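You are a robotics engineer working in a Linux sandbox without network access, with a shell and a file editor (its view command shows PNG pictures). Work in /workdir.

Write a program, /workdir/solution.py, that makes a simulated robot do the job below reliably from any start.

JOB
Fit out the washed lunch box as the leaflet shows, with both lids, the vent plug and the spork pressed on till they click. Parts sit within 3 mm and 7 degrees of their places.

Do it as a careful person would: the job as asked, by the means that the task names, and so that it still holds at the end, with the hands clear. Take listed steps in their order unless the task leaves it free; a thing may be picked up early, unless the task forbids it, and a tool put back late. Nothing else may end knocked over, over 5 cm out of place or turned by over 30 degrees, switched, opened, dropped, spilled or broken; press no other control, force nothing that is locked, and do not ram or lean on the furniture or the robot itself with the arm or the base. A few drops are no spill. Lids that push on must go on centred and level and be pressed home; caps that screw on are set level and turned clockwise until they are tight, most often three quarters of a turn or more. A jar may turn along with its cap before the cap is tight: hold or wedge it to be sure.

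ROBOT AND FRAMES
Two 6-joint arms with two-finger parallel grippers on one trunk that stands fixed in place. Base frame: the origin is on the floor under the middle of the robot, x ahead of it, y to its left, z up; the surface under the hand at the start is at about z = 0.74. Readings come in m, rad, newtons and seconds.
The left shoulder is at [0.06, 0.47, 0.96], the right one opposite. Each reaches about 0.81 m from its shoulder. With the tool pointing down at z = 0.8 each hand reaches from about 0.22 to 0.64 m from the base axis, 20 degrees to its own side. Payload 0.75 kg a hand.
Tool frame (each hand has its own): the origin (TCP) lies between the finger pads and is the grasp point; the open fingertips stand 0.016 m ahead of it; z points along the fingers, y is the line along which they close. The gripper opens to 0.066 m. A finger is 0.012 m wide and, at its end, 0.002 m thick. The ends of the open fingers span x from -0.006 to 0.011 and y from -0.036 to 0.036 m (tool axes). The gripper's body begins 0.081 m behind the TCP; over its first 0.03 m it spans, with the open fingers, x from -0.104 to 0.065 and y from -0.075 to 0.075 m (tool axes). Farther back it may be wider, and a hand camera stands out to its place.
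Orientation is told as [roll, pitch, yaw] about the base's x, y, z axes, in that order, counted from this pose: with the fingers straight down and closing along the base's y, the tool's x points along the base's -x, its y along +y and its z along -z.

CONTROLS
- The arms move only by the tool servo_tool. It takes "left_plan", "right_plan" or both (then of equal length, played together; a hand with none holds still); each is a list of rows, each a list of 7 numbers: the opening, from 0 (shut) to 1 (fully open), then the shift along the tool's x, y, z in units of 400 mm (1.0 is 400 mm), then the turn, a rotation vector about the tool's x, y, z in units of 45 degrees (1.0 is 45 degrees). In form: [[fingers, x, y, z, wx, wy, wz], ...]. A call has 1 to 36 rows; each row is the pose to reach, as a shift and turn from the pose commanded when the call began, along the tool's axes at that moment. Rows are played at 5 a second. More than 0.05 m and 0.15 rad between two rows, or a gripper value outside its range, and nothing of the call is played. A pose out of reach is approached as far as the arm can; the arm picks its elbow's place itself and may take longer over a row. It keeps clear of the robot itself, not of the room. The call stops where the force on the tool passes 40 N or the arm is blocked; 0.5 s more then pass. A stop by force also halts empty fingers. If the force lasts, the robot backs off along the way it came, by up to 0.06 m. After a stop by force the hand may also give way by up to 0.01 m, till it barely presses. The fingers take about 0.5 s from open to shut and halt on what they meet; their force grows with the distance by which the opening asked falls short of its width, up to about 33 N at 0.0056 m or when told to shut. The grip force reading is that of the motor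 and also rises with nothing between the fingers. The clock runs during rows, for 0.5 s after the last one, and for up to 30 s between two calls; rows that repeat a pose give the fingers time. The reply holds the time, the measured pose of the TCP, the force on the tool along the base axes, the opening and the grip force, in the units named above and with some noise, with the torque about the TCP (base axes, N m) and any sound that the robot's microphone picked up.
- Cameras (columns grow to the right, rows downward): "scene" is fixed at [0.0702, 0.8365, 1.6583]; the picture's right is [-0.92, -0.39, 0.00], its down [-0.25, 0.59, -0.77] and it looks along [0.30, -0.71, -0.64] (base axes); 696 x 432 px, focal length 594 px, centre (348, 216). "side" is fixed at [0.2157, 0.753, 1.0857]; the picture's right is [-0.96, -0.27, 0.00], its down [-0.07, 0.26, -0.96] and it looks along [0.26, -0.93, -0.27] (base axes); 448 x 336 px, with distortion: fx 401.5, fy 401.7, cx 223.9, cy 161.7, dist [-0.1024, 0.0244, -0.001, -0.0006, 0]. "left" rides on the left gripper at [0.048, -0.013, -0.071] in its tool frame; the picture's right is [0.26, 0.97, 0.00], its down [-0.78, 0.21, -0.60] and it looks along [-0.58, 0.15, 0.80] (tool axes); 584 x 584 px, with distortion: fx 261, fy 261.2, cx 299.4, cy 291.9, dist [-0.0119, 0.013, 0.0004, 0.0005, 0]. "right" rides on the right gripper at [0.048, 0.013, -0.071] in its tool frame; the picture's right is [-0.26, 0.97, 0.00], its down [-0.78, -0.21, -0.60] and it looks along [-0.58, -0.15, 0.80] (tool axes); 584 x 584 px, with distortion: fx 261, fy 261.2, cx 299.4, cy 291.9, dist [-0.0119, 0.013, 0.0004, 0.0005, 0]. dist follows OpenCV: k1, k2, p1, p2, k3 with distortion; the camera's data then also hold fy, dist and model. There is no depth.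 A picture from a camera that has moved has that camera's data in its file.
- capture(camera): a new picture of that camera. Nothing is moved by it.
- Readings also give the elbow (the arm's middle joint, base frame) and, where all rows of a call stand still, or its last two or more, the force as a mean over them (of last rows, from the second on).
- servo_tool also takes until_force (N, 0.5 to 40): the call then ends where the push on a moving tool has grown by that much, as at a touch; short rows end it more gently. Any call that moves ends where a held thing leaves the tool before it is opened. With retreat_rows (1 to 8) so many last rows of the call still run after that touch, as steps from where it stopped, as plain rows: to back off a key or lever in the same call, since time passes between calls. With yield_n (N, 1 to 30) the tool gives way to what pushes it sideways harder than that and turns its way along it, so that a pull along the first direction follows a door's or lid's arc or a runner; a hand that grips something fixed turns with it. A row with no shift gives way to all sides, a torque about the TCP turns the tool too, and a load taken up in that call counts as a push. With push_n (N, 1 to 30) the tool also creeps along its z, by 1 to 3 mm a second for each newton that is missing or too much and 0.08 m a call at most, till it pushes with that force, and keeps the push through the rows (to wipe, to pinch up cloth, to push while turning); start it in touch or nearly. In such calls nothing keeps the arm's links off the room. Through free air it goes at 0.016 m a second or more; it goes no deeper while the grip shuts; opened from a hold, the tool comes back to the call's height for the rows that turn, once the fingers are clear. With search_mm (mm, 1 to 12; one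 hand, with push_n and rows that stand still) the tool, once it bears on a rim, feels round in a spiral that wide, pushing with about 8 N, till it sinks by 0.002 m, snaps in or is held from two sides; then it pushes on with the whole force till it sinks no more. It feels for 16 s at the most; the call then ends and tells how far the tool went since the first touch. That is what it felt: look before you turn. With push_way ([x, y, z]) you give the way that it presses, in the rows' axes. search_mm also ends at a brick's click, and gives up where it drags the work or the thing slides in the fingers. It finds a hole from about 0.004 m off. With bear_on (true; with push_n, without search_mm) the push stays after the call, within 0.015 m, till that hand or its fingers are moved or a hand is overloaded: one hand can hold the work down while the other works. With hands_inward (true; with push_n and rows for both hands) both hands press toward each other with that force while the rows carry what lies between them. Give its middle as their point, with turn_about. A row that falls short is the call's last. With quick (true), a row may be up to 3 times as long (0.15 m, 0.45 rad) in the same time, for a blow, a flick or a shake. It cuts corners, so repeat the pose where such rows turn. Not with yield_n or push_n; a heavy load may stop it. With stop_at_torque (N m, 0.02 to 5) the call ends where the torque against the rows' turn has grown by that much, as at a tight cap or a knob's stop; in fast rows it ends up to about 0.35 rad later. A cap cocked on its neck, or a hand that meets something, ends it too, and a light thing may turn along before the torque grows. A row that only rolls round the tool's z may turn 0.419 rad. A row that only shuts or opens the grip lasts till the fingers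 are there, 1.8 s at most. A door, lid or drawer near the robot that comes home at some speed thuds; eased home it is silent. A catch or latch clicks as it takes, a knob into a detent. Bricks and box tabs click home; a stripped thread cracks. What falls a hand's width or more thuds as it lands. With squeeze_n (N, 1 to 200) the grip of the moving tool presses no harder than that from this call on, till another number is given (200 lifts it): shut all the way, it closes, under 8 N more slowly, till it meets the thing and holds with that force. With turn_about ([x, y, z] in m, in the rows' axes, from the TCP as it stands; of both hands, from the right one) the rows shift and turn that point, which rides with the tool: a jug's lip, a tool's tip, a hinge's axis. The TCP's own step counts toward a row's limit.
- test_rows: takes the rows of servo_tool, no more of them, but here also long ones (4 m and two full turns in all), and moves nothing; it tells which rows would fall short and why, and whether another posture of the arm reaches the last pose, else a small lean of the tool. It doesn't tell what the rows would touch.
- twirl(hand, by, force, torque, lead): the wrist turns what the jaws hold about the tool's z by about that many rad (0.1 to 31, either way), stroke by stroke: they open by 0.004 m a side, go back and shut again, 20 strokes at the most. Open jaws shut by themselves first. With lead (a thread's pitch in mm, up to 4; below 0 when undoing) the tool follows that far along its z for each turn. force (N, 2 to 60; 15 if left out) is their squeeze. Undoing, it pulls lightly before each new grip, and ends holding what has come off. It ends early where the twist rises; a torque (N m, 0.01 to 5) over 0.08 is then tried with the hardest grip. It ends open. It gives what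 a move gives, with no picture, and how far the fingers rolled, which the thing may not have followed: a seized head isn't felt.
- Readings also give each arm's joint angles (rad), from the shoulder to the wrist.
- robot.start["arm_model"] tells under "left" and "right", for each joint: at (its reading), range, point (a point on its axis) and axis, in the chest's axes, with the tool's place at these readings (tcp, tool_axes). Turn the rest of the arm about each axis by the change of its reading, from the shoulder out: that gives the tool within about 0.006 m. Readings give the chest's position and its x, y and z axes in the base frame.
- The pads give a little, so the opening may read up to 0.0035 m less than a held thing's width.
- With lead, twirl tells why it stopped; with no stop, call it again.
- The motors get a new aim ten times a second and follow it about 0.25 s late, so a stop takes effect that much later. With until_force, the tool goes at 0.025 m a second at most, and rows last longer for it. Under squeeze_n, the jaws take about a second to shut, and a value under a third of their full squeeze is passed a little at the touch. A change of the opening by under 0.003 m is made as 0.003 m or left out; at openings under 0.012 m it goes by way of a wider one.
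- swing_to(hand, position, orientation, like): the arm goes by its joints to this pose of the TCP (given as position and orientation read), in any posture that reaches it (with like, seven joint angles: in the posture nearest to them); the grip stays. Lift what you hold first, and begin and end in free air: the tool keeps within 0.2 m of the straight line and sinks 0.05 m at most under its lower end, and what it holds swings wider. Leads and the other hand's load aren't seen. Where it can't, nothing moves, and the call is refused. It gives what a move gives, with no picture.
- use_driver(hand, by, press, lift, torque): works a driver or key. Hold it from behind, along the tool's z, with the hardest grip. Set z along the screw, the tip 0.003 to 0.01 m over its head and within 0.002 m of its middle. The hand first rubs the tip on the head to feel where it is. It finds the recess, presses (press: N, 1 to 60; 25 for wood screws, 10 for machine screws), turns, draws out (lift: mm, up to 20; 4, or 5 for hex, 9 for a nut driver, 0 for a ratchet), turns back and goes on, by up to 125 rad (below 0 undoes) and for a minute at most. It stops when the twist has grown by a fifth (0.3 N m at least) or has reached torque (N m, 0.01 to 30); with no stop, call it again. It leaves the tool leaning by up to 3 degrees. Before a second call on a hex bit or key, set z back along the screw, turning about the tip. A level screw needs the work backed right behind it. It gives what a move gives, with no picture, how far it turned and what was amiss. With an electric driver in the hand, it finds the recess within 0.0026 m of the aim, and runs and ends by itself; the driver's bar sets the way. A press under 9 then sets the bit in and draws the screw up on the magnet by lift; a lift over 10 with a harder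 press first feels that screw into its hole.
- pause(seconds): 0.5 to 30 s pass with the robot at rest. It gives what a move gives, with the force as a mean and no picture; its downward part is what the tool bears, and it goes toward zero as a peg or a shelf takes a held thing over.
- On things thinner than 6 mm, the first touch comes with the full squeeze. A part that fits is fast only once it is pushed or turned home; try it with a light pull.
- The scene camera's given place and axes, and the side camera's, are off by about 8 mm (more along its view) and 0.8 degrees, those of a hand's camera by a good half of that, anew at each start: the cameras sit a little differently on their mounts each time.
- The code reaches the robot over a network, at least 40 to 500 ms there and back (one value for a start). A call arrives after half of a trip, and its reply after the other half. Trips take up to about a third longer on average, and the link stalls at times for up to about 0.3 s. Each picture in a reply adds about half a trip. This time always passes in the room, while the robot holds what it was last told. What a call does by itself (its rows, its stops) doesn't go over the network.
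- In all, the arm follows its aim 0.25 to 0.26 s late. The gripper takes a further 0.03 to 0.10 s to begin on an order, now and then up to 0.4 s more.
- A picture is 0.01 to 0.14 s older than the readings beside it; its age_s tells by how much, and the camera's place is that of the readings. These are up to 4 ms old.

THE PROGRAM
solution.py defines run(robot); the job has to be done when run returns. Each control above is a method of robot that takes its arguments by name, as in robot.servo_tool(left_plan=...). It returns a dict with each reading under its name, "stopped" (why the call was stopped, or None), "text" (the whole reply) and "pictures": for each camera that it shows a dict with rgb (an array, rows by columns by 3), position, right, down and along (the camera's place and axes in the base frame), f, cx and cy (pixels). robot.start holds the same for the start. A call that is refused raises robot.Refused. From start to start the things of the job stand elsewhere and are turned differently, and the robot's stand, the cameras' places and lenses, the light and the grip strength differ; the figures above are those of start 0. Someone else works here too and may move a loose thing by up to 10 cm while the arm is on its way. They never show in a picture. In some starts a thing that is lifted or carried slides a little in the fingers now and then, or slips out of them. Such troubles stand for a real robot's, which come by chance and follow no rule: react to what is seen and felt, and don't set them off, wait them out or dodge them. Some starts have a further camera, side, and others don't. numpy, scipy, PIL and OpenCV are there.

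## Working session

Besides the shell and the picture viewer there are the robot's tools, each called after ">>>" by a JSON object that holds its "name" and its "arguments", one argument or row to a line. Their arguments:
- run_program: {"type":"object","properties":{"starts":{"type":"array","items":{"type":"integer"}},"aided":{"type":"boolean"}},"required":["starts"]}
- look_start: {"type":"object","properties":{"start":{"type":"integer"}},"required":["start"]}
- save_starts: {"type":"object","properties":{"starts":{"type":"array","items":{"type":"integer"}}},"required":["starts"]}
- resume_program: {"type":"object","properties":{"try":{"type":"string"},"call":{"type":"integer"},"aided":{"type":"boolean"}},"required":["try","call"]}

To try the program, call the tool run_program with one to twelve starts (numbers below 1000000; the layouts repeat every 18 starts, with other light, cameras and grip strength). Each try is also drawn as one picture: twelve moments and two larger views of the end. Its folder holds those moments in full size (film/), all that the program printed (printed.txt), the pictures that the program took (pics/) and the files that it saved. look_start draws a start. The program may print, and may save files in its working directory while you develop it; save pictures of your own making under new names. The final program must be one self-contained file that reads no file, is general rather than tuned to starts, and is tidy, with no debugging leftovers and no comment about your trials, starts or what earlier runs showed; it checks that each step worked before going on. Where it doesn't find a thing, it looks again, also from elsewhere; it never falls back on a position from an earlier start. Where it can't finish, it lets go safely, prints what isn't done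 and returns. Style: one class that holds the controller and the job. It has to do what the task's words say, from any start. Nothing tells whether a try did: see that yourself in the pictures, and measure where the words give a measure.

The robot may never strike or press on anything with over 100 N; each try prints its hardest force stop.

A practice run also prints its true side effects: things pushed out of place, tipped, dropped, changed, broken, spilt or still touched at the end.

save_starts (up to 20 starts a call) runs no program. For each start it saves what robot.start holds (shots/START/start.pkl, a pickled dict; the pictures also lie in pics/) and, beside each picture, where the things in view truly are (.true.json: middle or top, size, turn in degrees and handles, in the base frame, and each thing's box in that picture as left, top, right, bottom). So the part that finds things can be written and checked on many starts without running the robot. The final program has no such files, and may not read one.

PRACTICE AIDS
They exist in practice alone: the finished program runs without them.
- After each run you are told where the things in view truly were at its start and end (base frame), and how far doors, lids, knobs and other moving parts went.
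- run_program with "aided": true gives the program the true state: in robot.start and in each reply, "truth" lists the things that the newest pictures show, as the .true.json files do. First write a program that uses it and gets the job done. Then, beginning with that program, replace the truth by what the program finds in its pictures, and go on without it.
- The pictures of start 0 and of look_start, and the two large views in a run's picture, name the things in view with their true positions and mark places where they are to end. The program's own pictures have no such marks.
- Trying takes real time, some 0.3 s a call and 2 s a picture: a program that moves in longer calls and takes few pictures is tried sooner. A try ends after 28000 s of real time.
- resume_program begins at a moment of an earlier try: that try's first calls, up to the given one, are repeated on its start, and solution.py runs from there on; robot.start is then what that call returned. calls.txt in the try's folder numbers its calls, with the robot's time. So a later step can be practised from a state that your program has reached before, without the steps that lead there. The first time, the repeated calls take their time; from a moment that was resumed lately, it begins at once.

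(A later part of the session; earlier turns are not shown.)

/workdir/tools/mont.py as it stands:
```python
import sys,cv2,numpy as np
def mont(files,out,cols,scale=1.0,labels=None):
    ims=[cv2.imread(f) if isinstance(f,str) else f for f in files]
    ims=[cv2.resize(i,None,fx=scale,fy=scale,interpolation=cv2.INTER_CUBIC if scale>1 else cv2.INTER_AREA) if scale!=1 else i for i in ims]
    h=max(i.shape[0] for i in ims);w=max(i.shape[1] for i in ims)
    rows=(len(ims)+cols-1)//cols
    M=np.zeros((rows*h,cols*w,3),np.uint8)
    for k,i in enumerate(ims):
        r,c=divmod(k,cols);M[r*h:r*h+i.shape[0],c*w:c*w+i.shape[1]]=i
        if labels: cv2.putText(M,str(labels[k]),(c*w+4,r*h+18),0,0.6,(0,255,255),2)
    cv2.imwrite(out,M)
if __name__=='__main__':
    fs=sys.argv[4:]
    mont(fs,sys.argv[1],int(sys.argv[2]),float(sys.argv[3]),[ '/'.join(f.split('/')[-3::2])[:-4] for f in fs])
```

View /workdir/view/a.png

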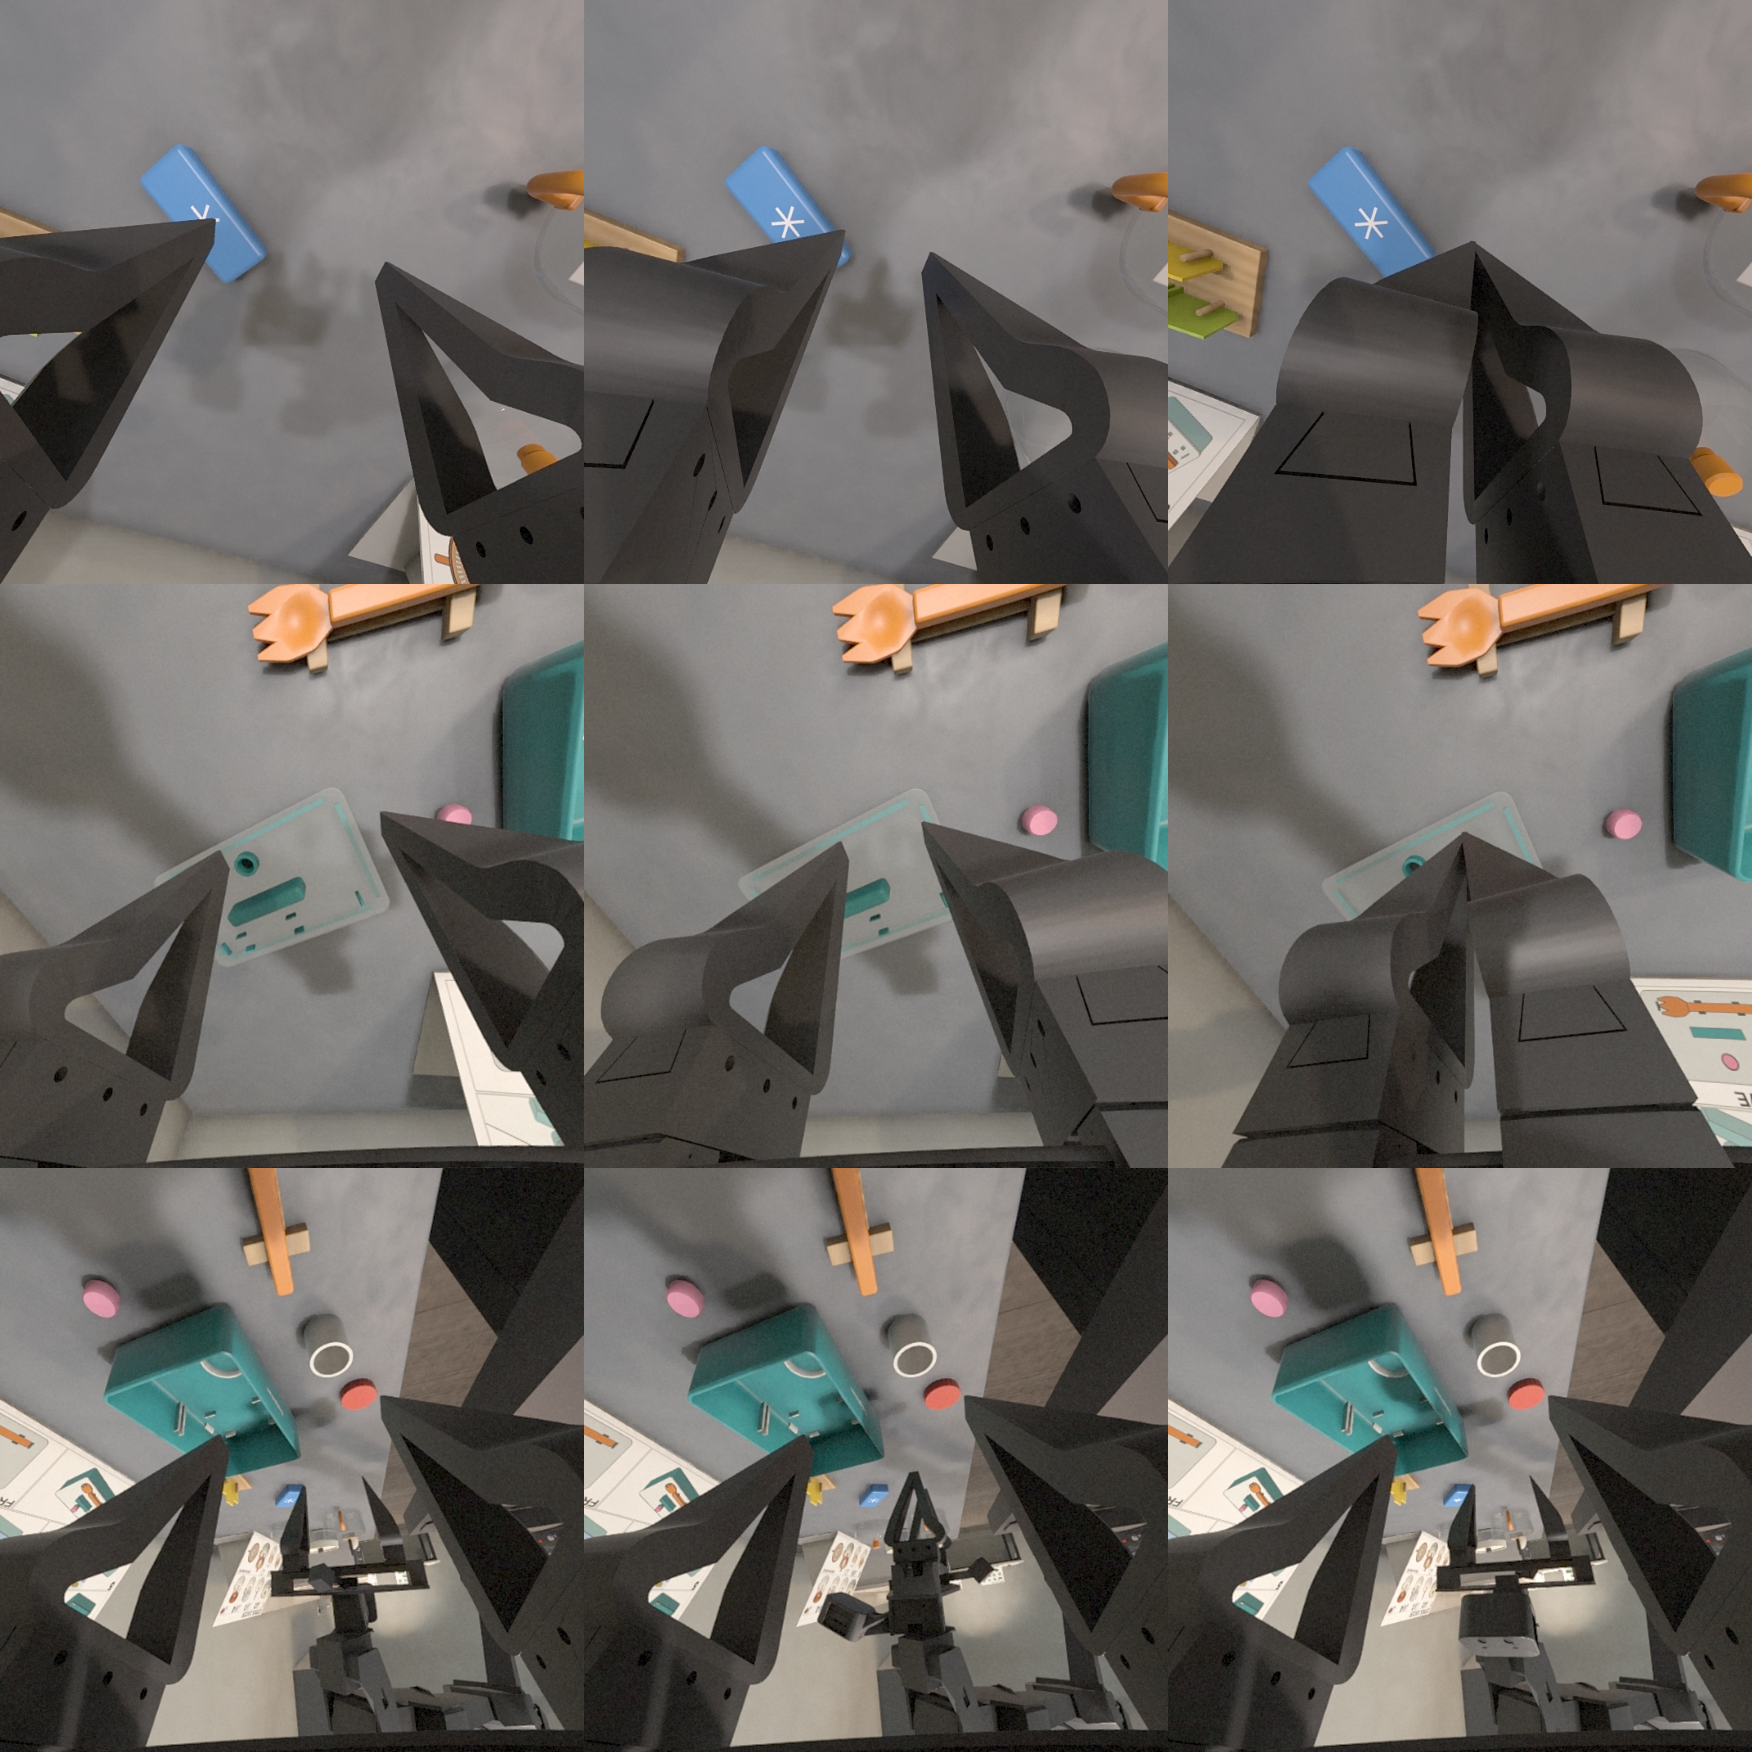

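View /workdir/view/b.png

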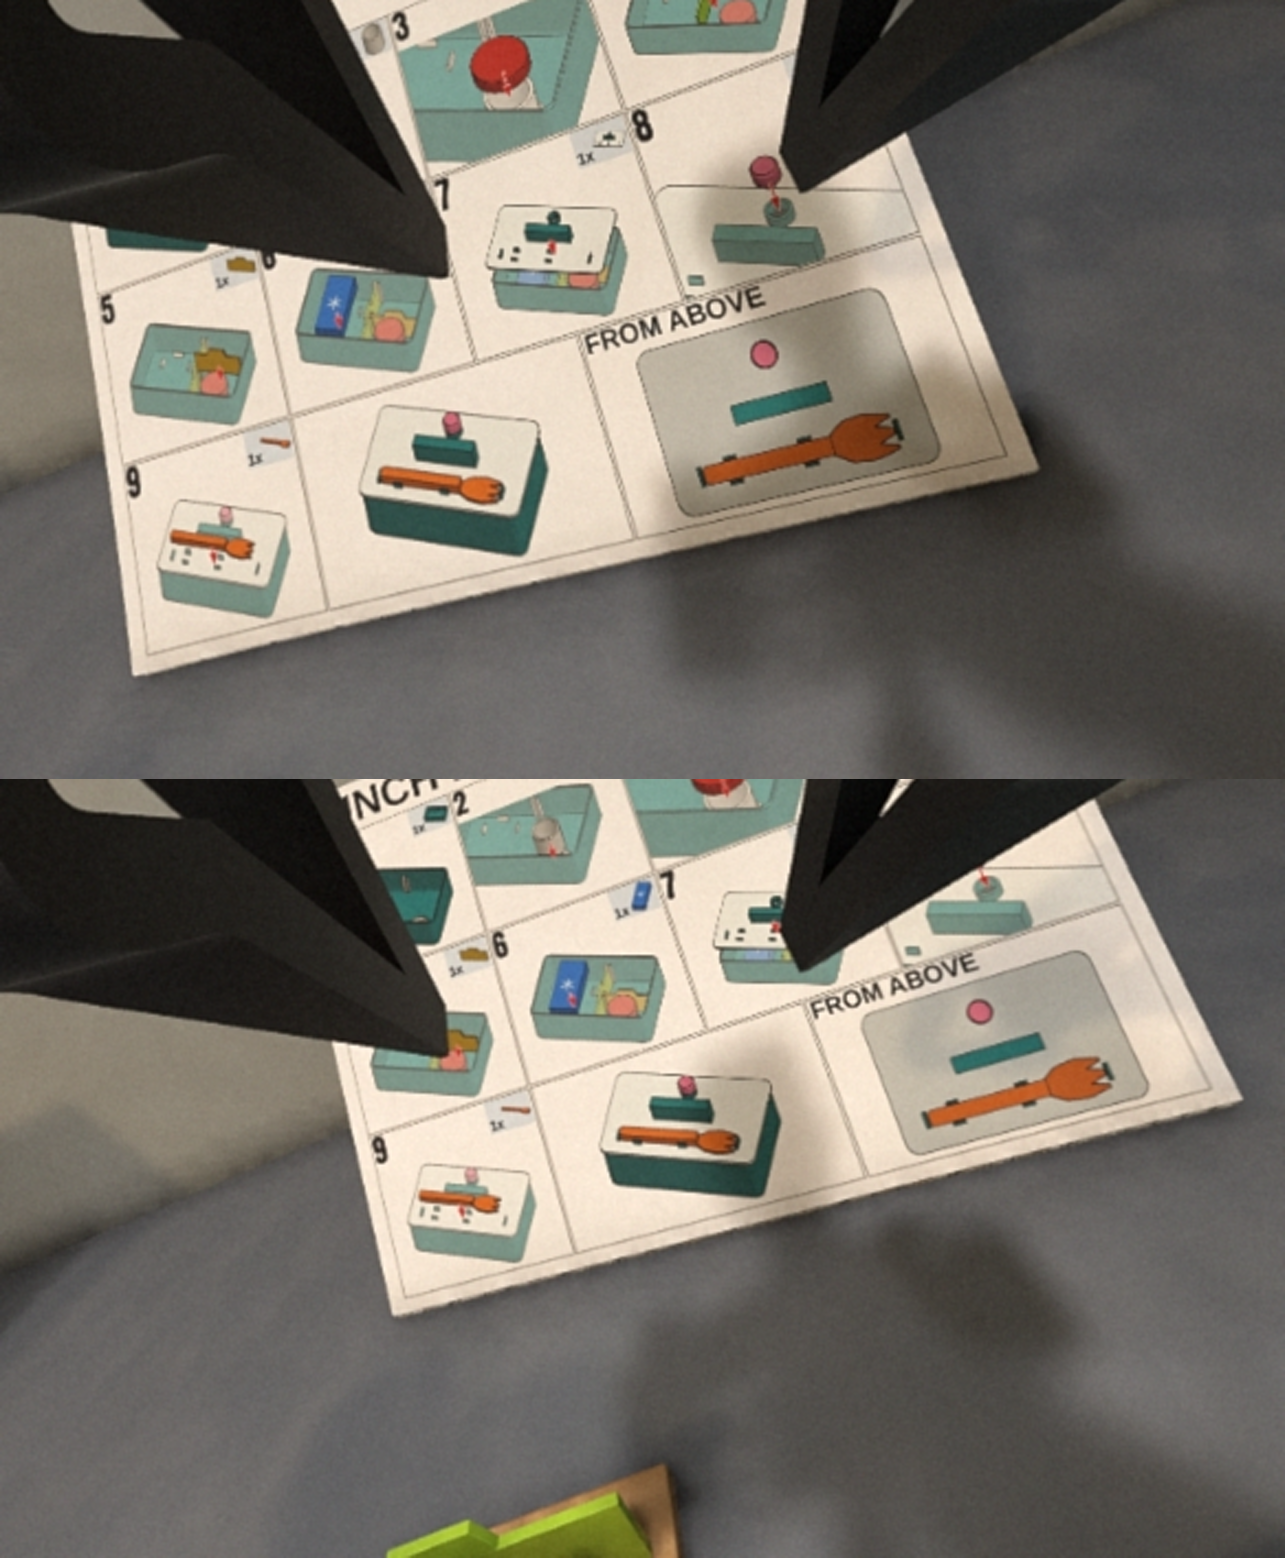

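```bash
cd /workdir; ls; ls tools runs; cat tools/dev.py; cat solution.py
```

```text
pics
runs
shots
solution.py
start0
tools
view
runs:
002_start5
003_start0
004_start15
005_start12
006_start11
006_start3
006_start4
007_start11
007_start3
007_start4

tools:
__pycache__
bundle.py
dev.py
lay.py
lay2.py
mont.py
plan.py
showlog.py
t1.py
t2.py
t3.py
t4.py
t5.py
t6.py
vis.py
import numpy as np, pickle, os
from scipy.spatial.transform import Rotation as Rot
R0=np.diag([-1.,1,-1])
def rv(v): return Rot.from_rotvec(v).as_matrix()
def lg(R): return Rot.from_matrix(R).as_rotvec()
def Rz(a): return rv([0,0,a])
def ori(o): return Rot.from_euler('xyz',o).as_matrix()@R0
def toori(R): return Rot.from_matrix(R@R0).as_euler('xyz')
def T_(R,p):
    T=np.eye(4);T[:3,:3]=R;T[:3,3]=p;return T
inv=np.linalg.inv
SH={'left':np.array([.06,.47,.96]),'right':np.array([.06,-.47,.96])}
def camT(p):
    R=np.stack([p['right'],p['down'],p['along']],1);u,_,v=np.linalg.svd(R)
    return T_(u@v,p['position'])
class Dev:
    def __init__(s,robot):
        s.r=robot;s.last=robot.start;s.log=[]
        s.cmd={h:s.pose(h) for h in SH};s.grip={h:1.0 for h in SH}
        s.mount={h:inv(s.pose(h))@camT(robot.start['pictures'][h]) for h in SH if h in robot.start['pictures']}
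    def pose(s,h): return T_(ori(s.last[h+'_orientation']),s.last[h+'_position'])
    def rows(s,h,Ts,grips=None,**kw):
        C=s.cmd[h];rows=[]
        for i,T in enumerate(Ts):
            D=inv(C)@T
            rows.append([float(s.grip[h] if grips is None else grips[i])]+list(D[:3,3]/.4)+list(lg(D[:3,:3])/(np.pi/4)))
        r=s.r.servo_tool(**{h+'_plan':[[float(x) for x in r] for r in rows]},**kw)
        s.last=r;s.grip[h]=rows[-1][0]
        s.cmd[h]=Ts[-1]
        if r['stopped']:
            print('STOP',r['stopped']);s.cmd[h]=s.pose(h)
        return r
    def go(s,h,T,step=.04,turn=.14,hold=1,**kw):
        C=s.cmd[h];d=T[:3,3]-C[:3,3];w=lg(C[:3,:3].T@T[:3,:3])
        n=int(max(1,np.ceil(np.linalg.norm(d)/step),np.ceil(np.linalg.norm(w)/turn)))
        Ts=[T_(C[:3,:3]@rv(w*k/n),C[:3,3]+d*k/n) for k in range(1,n+1)]+[T]*hold
        for i in range(0,len(Ts),36):
            r=s.rows(h,Ts[i:i+36],**kw)
            if r['stopped']:break
        return r
    def setgrip(s,h,g,n=3,**kw):
        return s.rows(h,[s.cmd[h]]*n,[g]*n,**kw)
    def snap(s,cam,tag=''):
        r=s.r.capture(camera=cam)
        s.log.append(dict(tag=tag,cam=cam,pic=r['pictures'][cam],truth=r.get('truth'),read={k:v for k,v in s.last.items() if k not in('pictures','truth')},cmd=dict(s.cmd)))
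        return r['pictures'][cam]
    def save(s):
        pickle.dump(dict(log=s.log,start=s.r.start),open('log.pkl','wb'))
    def truth(s,n):
        return next(t for t in s.r.start['truth'] if t['name']==n)
def tool(yaw,tilt=0,az=0):
    """tool down, turned by yaw, fingers leaned by tilt toward azimuth az"""
    return rv(tilt*np.array([np.sin(az),-np.cos(az),0]))@Rz(yaw)@R0

# canonical joints: waist azimuth, shoulder, elbow, forearm roll, wrist pitch, tool roll
UP=np.hypot(.3,.06);UA=np.arctan2(.06,.3);FORE=.3;HAND=.1997
SIGN={'left':np.array([-1,1,1,-1,1,-1.]),'right':np.ones(6)}
def Ry(a): return rv([0,a,0])
def qread(r,h): return np.delete(np.array(r[h+'_joint angles']),2)*SIGN[h]
def fk(h,q):
    A=Rz(q[0]);p=SH[h]+A@Ry(q[1]+UA)@[0,0,UP]
    F=A@Ry(q[1]+q[2]);p=p+F@[0,0,FORE]
    R=F@Rz(q[3])@Ry(q[4])@Rz(q[5])
    return T_(R,p+R@[0,0,HAND])
def ik(h,T):
    w=T[:3,3]-T[:3,2]*HAND-SH[h];D=np.linalg.norm(w)
    if D>UP+FORE: return None
    a=np.arctan2(w[1],w[0]);el=np.arccos((D*D-UP*UP-FORE*FORE)/(2*UP*FORE))
    sh=np.arctan2(np.hypot(w[0],w[1]),w[2])-np.arctan2(FORE*np.sin(el),UP+FORE*np.cos(el))
    M=(Rz(a)@Ry(sh+el)).T@T[:3,:3]
    return np.array([a,sh-UA,el+UA,np.arctan2(M[1,2],M[0,2]),np.arccos(M[2,2]),np.arctan2(M[2,1],-M[2,0])])
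def jgo(s,h,T,hold=2,**kw):
    q0=ik(h,s.cmd[h]);q1=ik(h,T)
    if q1 is None or abs(q1[5])>2.95: print('unreachable');return None
    n=1
    while True:
        Ts=[fk(h,q0+(q1-q0)*k/n) for k in range(n+1)]
        if all(np.linalg.norm(a[:3,3]-b[:3,3])<.045 and np.linalg.norm(lg(a[:3,:3].T@b[:3,:3]))<.14 for a,b in zip(Ts,Ts[1:])):break
        n+=1
    Ts=Ts[1:]+[T]*hold
    for i in range(0,len(Ts),36):
        r=s.rows(h,Ts[i:i+36],**kw)
        if r['stopped']:break
    return r
Dev.jgo=jgo
import sys; sys.path.insert(0,'/workdir/tools')
from dev import *
def run(robot):
    d=Dev(robot);rng=np.random.default_rng(1)
    for h,y in (('left',.35),('right',-.3)):
        d.jgo(h,T_(tool(0,.2,np.pi),[.45,y,.86]))
        for g in (1,.75,.5,.25,.06,0,.5,1):
            r=d.setgrip(h,g,4);d.snap(h,'g%.2f'%g);print(g,r[h+'_width'],r[h+'_gripper_force'])
    d.jgo('right',T_(tool(np.pi/2,.5,np.pi/2),[.36,-.2,.92]))
    for yaw in (90,45,0,-45,-90,-135,-180):
        d.jgo('left',T_(tool(np.radians(yaw)),[.36,.0,.86]));d.snap('right','yaw%d'%yaw)
    d.setgrip('left',0,4);d.snap('right','shut')
    d.jgo('left',T_(tool(np.radians(-90)),[.36,.0,.86]));d.snap('right','shut')
    d.jgo('left',T_(tool(0),[.35,.4,.95]))
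    t=d.truth('lunch box')
    for y,z,x in ((-.12,.95,.6),(-.0,.96,.57),(-.12,.88,.55)):
        d.jgo('right',T_(tool(0,.65,.4),[x,y,z]));d.snap('right','leaflet')
    d.save()
```

```bash
cd /workdir; cat tools/vis.py tools/bundle.py; cat tools/showlog.py; cat shots/0/pics/*scene.true.json | head -c 4000
```

```text
import sys; sys.path.insert(0,'/workdir/tools')
from dev import *
import cv2,glob
from mont import mont
from scipy.optimize import least_squares
np.set_printoptions(precision=4,suppress=True,linewidth=200)
def load(n): return pickle.load(open(glob.glob('/workdir/runs/%03d_*'%n)[0]+'/log.pkl','rb'))
def ap(T,P): return P@T[:3,:3].T+T[:3,3]
def proj(p,Pc):
    z=np.maximum(Pc[...,2],1e-3);x=Pc[...,0]/z;y=Pc[...,1]/z
    k1,k2,p1,p2,k3=p.get('dist',np.zeros(5));r=np.minimum(x*x+y*y,4);g=1+r*(k1+r*(k2+r*k3))
    return np.stack([p['f']*(x*g+2*p1*x*y+p2*(r+2*x*x))+p['cx']-.5,p.get('fy',p['f'])*(y*g+p1*(r+2*y*y)+2*p2*x*y)+p['cy']-.5],-1)
def samp(img,uv):
    uv=uv.astype(np.float32)
    return cv2.remap(img,uv[...,0],uv[...,1],cv2.INTER_LINEAR,borderMode=cv2.BORDER_REPLICATE)
def rrect(a,b,r,z,n=5):
    o=[]
    for k,(sx,sy) in enumerate(((1,1),(-1,1),(-1,-1),(1,-1))):
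        t=np.pi/2*(k+np.linspace(0,1,n))
        o.append(np.c_[sx*(a-r)+r*np.cos(t),sy*(b-r)+r*np.sin(t),np.full(n,z)])
    return np.vstack(o)
def circ(r,z,c=(0,0),n=48):
    t=np.arange(n)*2*np.pi/n
    return np.c_[c[0]+r*np.cos(t),c[1]+r*np.sin(t),np.full(n,z)]
def hull_edges(P,T):
    """silhouette segments (a,b) of convex point set; inside lies to the left in the image"""
    Q=ap(T,P);uv=(Q[:,:2]/np.maximum(Q[:,2:],1e-3)*1000).astype(np.float32)
    i=cv2.convexHull(uv,returnPoints=False)[:,0]
    return i,np.roll(i,-1)
def delta(x): return T_(rv(x[3:6]),x[:3])
def thing(e,n):
    t=next((t for t in e['truth'] if t['name']==n),None)
    return t and T_(Rz(np.radians(t['yaw'])),[*t['centre'][:2],t['foot_top_z'][0]])
def search(F,uv,n,R):
    t=np.arange(-R-1,R+1.01,.5)
    pr=samp(F,uv[:,None]+n[:,None]*t[None,:,None])
    g=pr[:,:-4]-pr[:,4:];tt=t[2:-2]
    k=np.argmax(g*np.exp(-.5*(tt/R)**2),1);k=np.clip(k,1,len(tt)-2);i=np.arange(len(k))
    a,b,c=g[i,k-1],g[i,k],g[i,k+1]
    return tt[k]+.5*np.clip(.5*(a-c)/np.minimum(a-2*b+c,-1e-6),-1,1),b
def draw(p,segs,sc=2,crop=None,gain=1):
    im=cv2.resize(np.clip(p['rgb'][...,::-1]*float(gain),0,255).astype(np.uint8),None,fx=sc,fy=sc,interpolation=cv2.INTER_CUBIC)
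    for uv,col,closed in segs:
        q=np.round(((uv+.5)*sc-.5)*16).astype(np.int32)
        if closed is None:
            for x in q: cv2.circle(im,tuple(int(v) for v in x),16,col,-1,cv2.LINE_AA,4)
        else: cv2.polylines(im,[q],closed,col,1,cv2.LINE_AA,4)
    if crop: im=im[int(crop[1]*sc):int(crop[3]*sc),int(crop[0]*sc):int(crop[2]*sc)]
    return im
from vis import *
def feat(p,w,blur=.7):
    im=p['rgb'].astype(np.float32)
    g=im.reshape(-1,3)[::7];s=g.max(1)-g.min(1);g=g[(s<.25*g.max(1))&(g.min(1)>45)&(g.max(1)<230)]
    wb=np.median(g/g.mean(1,keepdims=True),0)
    return cv2.GaussianBlur((im/wb)@np.array(w,np.float32),(0,0),blur).astype(np.float32)
def segsamples(p,P,T,i,j,step=4):
    """returns index pairs, fractions"""
    a,b=ap(T,P[i]),ap(T,P[j]);ok=(a[:,2]>.01)&(b[:,2]>.01);i,j,a,b=i[ok],j[ok],a[ok],b[ok]
    n=np.clip(np.round(np.linalg.norm(proj(p,a)-proj(p,b),axis=1)/step),1,200).astype(int)
    k=np.repeat(np.arange(len(i)),n);s=(np.arange(n.sum())-np.repeat(np.cumsum(n)-n,n)+.5)/n[k]
    return i[k],j[k],s
def point(P,i,j,s): return P[i]+(P[j]-P[i])*s[:,None]
def match(v,P,T,i,j,fname,R,thr,vis=None,sign=1,step=4):
    p=v['pic'];i,j,s=segsamples(p,P,T,i,j,step)
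    if len(i)==0:return None
    X=point(P,i,j,s);uv=proj(p,ap(T,X));t=proj(p,ap(T,X+(P[j]-P[i])*.01))-uv
    t/=np.linalg.norm(t,axis=1,keepdims=True)+1e-12;n=np.c_[t[:,1],-t[:,0]]
    ok=(uv>4).all(1)&(uv<np.array(p['rgb'].shape[1::-1])-5).all(1)
    if vis is not None: ok&=vis(X,inv(T)[:3,3])
    if 'fing' in v: ok&=samp(v['fing'],uv[None])[0]==0
    if not ok.any():return None
    i,j,s,uv,n=i[ok],j[ok],s[ok],uv[ok],n[ok]
    d,g=search(v[fname]*sign,uv,n,R);ok=g>thr
    return i[ok],j[ok],s[ok],(uv+n*d[:,None])[ok],n[ok]
def bundle(views,shape,edges,par,free,Rs=(25,12,6,3,3),fixpose=False,verbose=True,prior=None):
    for it,R in enumerate(Rs):
        fr=free if R<=6 else []
        S=shape(par);M=[]
        for v in views:
            m=[]
            for name,i,j,fname,thr,vis,sign in edges(S,v['T'],R,par):
                r=match(v,S[name],v['T'],np.asarray(i),np.asarray(j),fname,R,thr,vis,sign)
                if r is not None and len(r[0]):m.append((name,)+r)
            M.append(m);v['M']=m
        def res(S,v,T): return np.concatenate([((proj(v['pic'],ap(T,point(S[nm],i,j,s)))-uv)*n).sum(1) for nm,i,j,s,uv,n in v['M']] or [np.zeros(0)])
        for gn in range(6):
            nv=0 if fixpose else 6*len(views);H=np.eye(nv+len(fr))*1e2;g=np.zeros(nv+len(fr));S=shape(par);allr=[]
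            Sd=[shape({**par,k:par[k]+1e-5}) for k in fr]
            for a,v in enumerate(views):
                r=res(S,v,v['T']);allr.append(r)
                J=[] if fixpose else [(res(S,v,v['T']@delta(np.eye(6)[k]*1e-5))-r)/1e-5 for k in range(6)]
                J=np.array(J+[(res(s,v,v['T'])-r)/1e-5 for s in Sd]).T
                w=1/(1+(r/max(.4,R/6))**2)**(1 if gn<3 else 2);idx=np.r_[np.arange(6*a,6*a+6) if nv else [],nv+np.arange(len(fr))].astype(int)
                if len(idx)==0: continue
                H[np.ix_(idx,idx)]+=J.T@(J*w[:,None]);g[idx]+=J.T@(w*r)
            if len(g)==0:break
            x=-np.linalg.solve(H,g)
            if nv:
                for a,v in enumerate(views):v['T']=v['T']@delta(x[6*a:6*a+6])
            for k,d in zip(fr,x[nv:]):par[k]+=d
        if verbose:print(R,'med',np.round(np.median(np.abs(np.concatenate(allr))),3),{k:round(float(par[k])*1000,2) for k in fr})
    return par
def fingers(views,cam):
    m=np.max([v['pic']['rgb'].max(2) for v in views if v['cam']==cam],0)
    return cv2.dilate((cv2.GaussianBlur(m,(0,0),1)<62).astype(np.uint8),np.ones((11,11)))
def inbox(X,c,top=.06,a=.0895,b=.0555):
    s=((top-X[:,2])/(c[2]-X[:,2]))[:,None];q=X+(c-X)*s
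    return (abs(q[:,0])<a)&(abs(q[:,1])<b)
def show(views,shape,par,out='a',sc=2,cols=2,crop=None,loops=(),gain=1):
    S=shape(par);ims=[]
    for v in views:
        p=v['pic'];sg=[(m[4],(0,0,255),None) for m in v.get('M',[])]
        sg+=[(proj(p,ap(v['T'],point(S[m[0]],*m[1:4]))),(0,255,255),None) for m in v.get('M',[])]
        sg+=[(proj(p,ap(v['T'],l)),(255,0,255),True) for l in loops]
        ims.append(draw(p,sg,sc,crop,gain))
    mont(ims,f'/workdir/view/{out}.png',cols)
def ortho(views,o,u,w,ur,wr,res=8,mode='median',gain=1.5,grid=10,vis=None):
    """plane o+u*a+w*b (mm), a to the right, b up"""
    a=np.arange(ur[0],ur[1],1/res)+.5/res;b=np.arange(wr[1],wr[0],-1/res)-.5/res
    X=(np.array(o,float)+a[None,:,None]*np.array(u,float)+b[:,None,None]*np.array(w,float))/1000
    st=[]
    for v in views:
        p=v['pic'];uv=proj(p,ap(v['T'],X)).astype(np.float32)
        im=cv2.remap(p['rgb'][...,::-1].astype(np.float32),uv[...,0],uv[...,1],cv2.INTER_CUBIC)
        ok=(uv>0).all(-1)&(uv<583).all(-1)
        if 'fing' in v: ok&=samp(v['fing'],uv)==0
        if vis: ok&=vis(X.reshape(-1,3),inv(v['T'])[:3,3]).reshape(ok.shape)
        im[~ok]=np.nan;st.append(im)
    import warnings;warnings.simplefilter('ignore')
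    im=np.nan_to_num(dict(median=np.nanmedian,mean=np.nanmean,min=np.nanmin,max=np.nanmax)[mode](st,0))
    im=np.clip(im*gain,0,255).astype(np.uint8);ov=im.copy()
    for x in range(int(np.ceil(ur[0]/grid))*grid,int(ur[1])+1,grid):
        c=int((x-ur[0])*res);cv2.line(ov,(c,0),(c,im.shape[0]),(0,255,255),1);cv2.putText(im,str(x),(c+2,12),0,.45,(255,255,255),1);cv2.putText(ov,str(x),(c+2,12),0,.45,(255,255,255),1)
    for y in range(int(np.ceil(wr[0]/grid))*grid,int(wr[1])+1,grid):
        c=int((wr[1]-y)*res);cv2.line(ov,(0,c),(im.shape[1],c),(0,255,255),1);cv2.putText(im,str(y),(2,c-2),0,.45,(255,255,255),1);cv2.putText(ov,str(y),(2,c-2),0,.45,(255,255,255),1)
    return cv2.addWeighted(im,.7,ov,.3,0)
import sys,pickle,cv2
sys.path.insert(0,'/workdir/tools')
from mont import mont
import glob
run=glob.glob('/workdir/runs/%03d_*'%int(sys.argv[1]))[0]
L=pickle.load(open(run+'/log.pkl','rb'))['log']
if len(sys.argv)==2:
    for i,e in enumerate(L):print(i,e['cam'],e['tag'],end='; ')
    sys.exit()
idx=eval(sys.argv[2])
cols=int(sys.argv[3]) if len(sys.argv)>3 else 3
sc=float(sys.argv[4]) if len(sys.argv)>4 else 1
crop=eval(sys.argv[5]) if len(sys.argv)>5 else (0,0,1000,1000)
mont([L[i]['pic']['rgb'][crop[1]:crop[3],crop[0]:crop[2],::-1].copy() for i in idx],'/workdir/view/a.png',cols,sc,[f"{i} {L[i]['tag']}" for i in idx])
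{"time_s": 0.0, "things": [{"name": "lunch box", "centre": [0.516, -0.016, 0.77], "size": [0.186, 0.118, 0.06], "yaw": 173.0, "tilt": 0, "foot_top_z": [0.74, 0.8], "box": [261, 225, 359, 301]}, {"name": "dressing pot", "centre": [0.368, 0.209, 0.76], "size": [0.038, 0.038, 0.04], "yaw": 2.0, "tilt": 0, "foot_top_z": [0.74, 0.78], "box": [321, 348, 342, 378]}, {"name": "long divider", "centre": [0.586, 0.152, 0.774], "size": [0.111, 0.009, 0.048], "yaw": -70.0, "tilt": 0, "foot_top_z": [0.75, 0.798], "box": [236, 280, 249, 331]}, {"name": "short divider", "centre": [0.547, 0.138, 0.774], "size": [0.079, 0.003, 0.048], "yaw": -70.0, "tilt": 0, "foot_top_z": [0.75, 0.798], "box": [260, 286, 269, 325]}, {"name": "ice pack", "centre": [0.449, 0.242, 0.751], "size": [0.042, 0.094, 0.022], "yaw": -24.0, "tilt": 0, "foot_top_z": [0.74, 0.762], "box": [258, 344, 310, 389]}, {"name": "dressing pot lid", "centre": [0.331, 0.022, 0.746], "size": [0.045, 0.045, 0.012], "yaw": 104.0, "tilt": 0, "foot_top_z": [0.74, 0.752], "box": [373, 295, 395, 315]}, {"name": "lunch box lid", "centre": [0.523, -0.385, 0.757], "size": [0.19, 0.122, 0.034], "yaw": 26.0, "tilt": 0, "foot_top_z": [0.74, 0.774], "box": [331, 166, 399, 196]}, {"name": "vent plug", "centre": [0.507, -0.121, 0.75], "size": [0.02, 0.02, 0.02], "yaw": -131.0, "tilt": 0, "foot_top_z": [0.74, 0.76], "box": [329, 235, 338, 241]}, {"name": "spork", "centre": [0.313, -0.211, 0.757], "size": [0.14, 0.032, 0.011], "yaw": -102.0, "tilt": 0, "foot_top_z": [0.752, 0.763], "box": [408, 219, 435, 254]}, {"name": "spork rest", "centre": [0.314, -0.206, 0.746], "size": [0.092, 0.044, 0.012], "yaw": -102.0, "tilt": 0, "foot_top_z": [0.74, 0.752], "box": [406, 225, 428, 256]}, {"name": "peg rack", "centre": [0.568, 0.145, 0.755], "size": [0.124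, 0.09, 0.03], "yaw": -70.0, "tilt": 0, "foot_top_z": [0.74, 0.77], "box": [227, 290, 281, 339]}]}
```

View /workdir/start0/pics/000_scene.png

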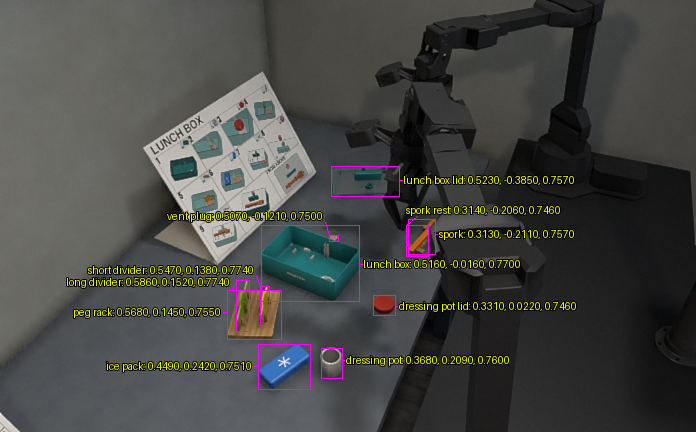

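```bash
cd /workdir; python tools/showlog.py 4; echo; python tools/showlog.py 4 '[8,10,12,15,17,19]' 3 1; cat tools/t4.py | head -60; cat tools/t6.py
```

```text
0 scene ; 1 right lunch box; 2 right lunch box; 3 right lunch box; 4 right lunch box; 5 right lunch box; 6 right lunch box; 7 right lunch box; 8 right spork; 9 right spork; 10 right spork; 11 right spork; 12 right spork; 13 right spork; 14 right spork; 15 right lunch box lid; 16 right lunch box lid; 17 right lunch box lid; 18 right lunch box lid; 19 right lunch box lid; 20 right lunch box lid; 21 right lunch box lid; 22 left peg rack; 23 left peg rack; 24 left peg rack; 25 left peg rack; 26 left peg rack; 27 left peg rack; 28 left peg rack; 
from bundle import *
L=load(5)['log'];V=L[19:31]
fm=fingers(L,'left')
for v in V:
    p=v['pic'];t=T_(ori(v['read']['left_orientation']),v['read']['left_position']);t2=T_(rv(np.radians([2.4,2.8,-2.6]))@t[:3,:3],t[:3,3]+[.004,.012,.004]);v['T']=inv(t2@inv(t)@camT(p))@thing(v,'peg rack');v['wood']=feat(p,(1,0,-1));v['green']=feat(p,(-1,1.5,-.5));v['yel']=feat(p,(0,1,-1.4));v['fing']=fm
def slab(a,y,t,z0,z1,x0=0): return np.array([[x0+sx*a,y+sy*t,z] for sx in(-1,1) for sy in(-1,1) for z in(z0,z1)])
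def shape(q):
    return dict(base=slab(.062,0,.045,q['zb'],.01),L=slab(q['La'],q['Ly'],q['t'],.01,q['Lh'],q['Lx']),Lt=slab(q['Lta'],q['Ly'],q['t'],.04,q['Lth'],q['Lx']),
       S=slab(q['Sa'],q['Sy'],q['t'],.01,q['Sh'],q['Sx']),St=slab(q['Sta'],q['Sy'],q['t'],.04,q['Sth'],q['Sx']))
def edges(S,T,R,q):
    o=[('base',*hull_edges(S['base'],T),'wood',8,None,1)]
    if R<=16:
        for n,f in(('L','green'),('S','yel')):
            o.append((n,*hull_edges(S[n],T),f,5,lambda X,c:(abs(X[:,0])>.02)&(X[:,2]>.03),1))
            o.append((n+'t',*hull_edges(S[n+'t'],T),f,5,lambda X,c:X[:,2]>.052,1))
    return o
par=dict(zb=0.,La=.0555,Ly=.022,t=.0015,Lh=.0475,Lta=.015,Lth=.059,Lx=0.,Sa=.0395,Sy=-.022,Sh=.048,Sta=.015,Sth=.059,Sx=0.)
bundle(V,shape,edges,par,[],Rs=(10,8,6,6))
bundle(V,shape,edges,par,list(par),Rs=(6,6,4,3,3))
show(V[1::2],shape,par,crop=(130,20,470,330),cols=3,sc=1.8)
for v in V:
    C=thing(v,'peg rack')@inv(v['T']);Cr=camT(v['pic'])
    E=C@inv(Cr);t=T_(ori(v['read']['left_orientation']),v['read']['left_position'])
    print('cam shift',(C-Cr)[:3,3]*1000,'rot world',np.degrees(lg(E[:3,:3])),'rot tool',np.degrees(t[:3,:3].T@lg(E[:3,:3])),'tcp',((E@t)-t)[:3,3]*1000, qread(v['read'],'left'))
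pickle.dump([v['T'] for v in V],open('/workdir/view/T5r.pkl','wb'))
W=[v for v in V if inv(v['T'])[1,3]<-.02]
a=ortho(W,(0,par['Ly']*1000-7,0),(1,0,0),(0,0,1),(-60,60),(5,62),7,grid=5)
b=ortho(W,(0,par['Ly']*1000-1.5,0),(1,0,0),(0,0,1),(-60,60),(5,62),7,grid=5)
c=ortho(V,(0,0,30),(1,0,0),(0,1,0),(-60,60),(-35,35),7,grid=5)
d=ortho([v for v in V if inv(v['T'])[1,3]<-.06],(0,par['Sy']*1000-1.5,0),(1,0,0),(0,0,1),(-60,60),(5,62),7,grid=5)
mont([a,b,c,d],'/workdir/view/b.png',2)
from vis import *
D=pickle.load(open('/workdir/view/cal.pkl','rb'))
for (run,h),R in D.items():
    R=[r for r in R if r['good']>.9]
    M=np.mean([inv(T_(ori(r['read'][h+'_orientation']),r['read'][h+'_position']))@r['Cr'] for r in R],0)
    u,_,v=np.linalg.svd(M[:3,:3]);M[:3,:3]=u@v
    for r in R:
        r['q']=ik(h,r['Cr']@inv(M));r['e']=r['q']-ik(h,r['cmd'])
    def grav(q):
        z=fk(h,q)[:3,2];F=Rz(q[0])@Ry(q[1]+q[2]);g=np.cross(z,[0,0,-1])
        return g@F[:,2],g@(F@Rz(q[3]))[:,1]
    def f(x,mode):
        o=[]
        for r in R:
            q=r['q'];dq=x[:6].copy()
            C=fk(h,q+dq)@M@delta(x[6:12])
            if mode>=1:
                C=fk(h,q+dq);C=T_(rv(Rz(q[0])@x[12:15])@C[:3,:3],C[:3,3])@M@delta(x[6:12])
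            if mode>=2:
                C=fk(h,q+dq);C=T_(C[:3,:3],C[:3,3]+x[12:15])@M@delta(x[6:12])
            if mode>=3:
                a=fk(h,q+dq*[1,1,1,0,0,0]);C=T_(fk(h,q+dq)[:3,:3],a[:3,3]+x[12:15])@M@delta(x[6:12])
            e=inv(r['B'])@C@inv(r['C'])@r['B']
            o+=[*(e[:3,3]*1000),*np.degrees(lg(e[:3,:3]))*4]
        return np.r_[o,x*5]
    for mode in (0,1,2,3):
        s=least_squares(f,np.zeros(15),args=(mode,),loss='soft_l1',f_scale=.5);e=s.fun[:-15].reshape(-1,6)
        print(run,h,len(R),mode,'mad mm',(1.5*np.median(abs(e[:,:3]),0)).round(2),'deg',(1.5*np.median(abs(e[:,3:]),0)/4).round(2),'off',np.degrees(s.x[:6]).round(2),'mount',(s.x[6:9]*1000).round(1),np.degrees(s.x[9:12]).round(2),s.x[12:])
    if run=='006_start3':
        s=least_squares(f,np.zeros(15),args=(2,),loss='soft_l1',f_scale=.5);e=s.fun[:-15].reshape(-1,6)
        for r,ee in zip(R,e):
            q=r['q'];w=Rz(-q[0])@r['B'][:3,:3]@ee[3:]/4
            print('    ',w.round(2),(Rz(-q[0])@r['B'][:3,:3]@ee[:3]).round(1),q.round(2),np.round(grav(q),2),(r['e']*1000).round())
```

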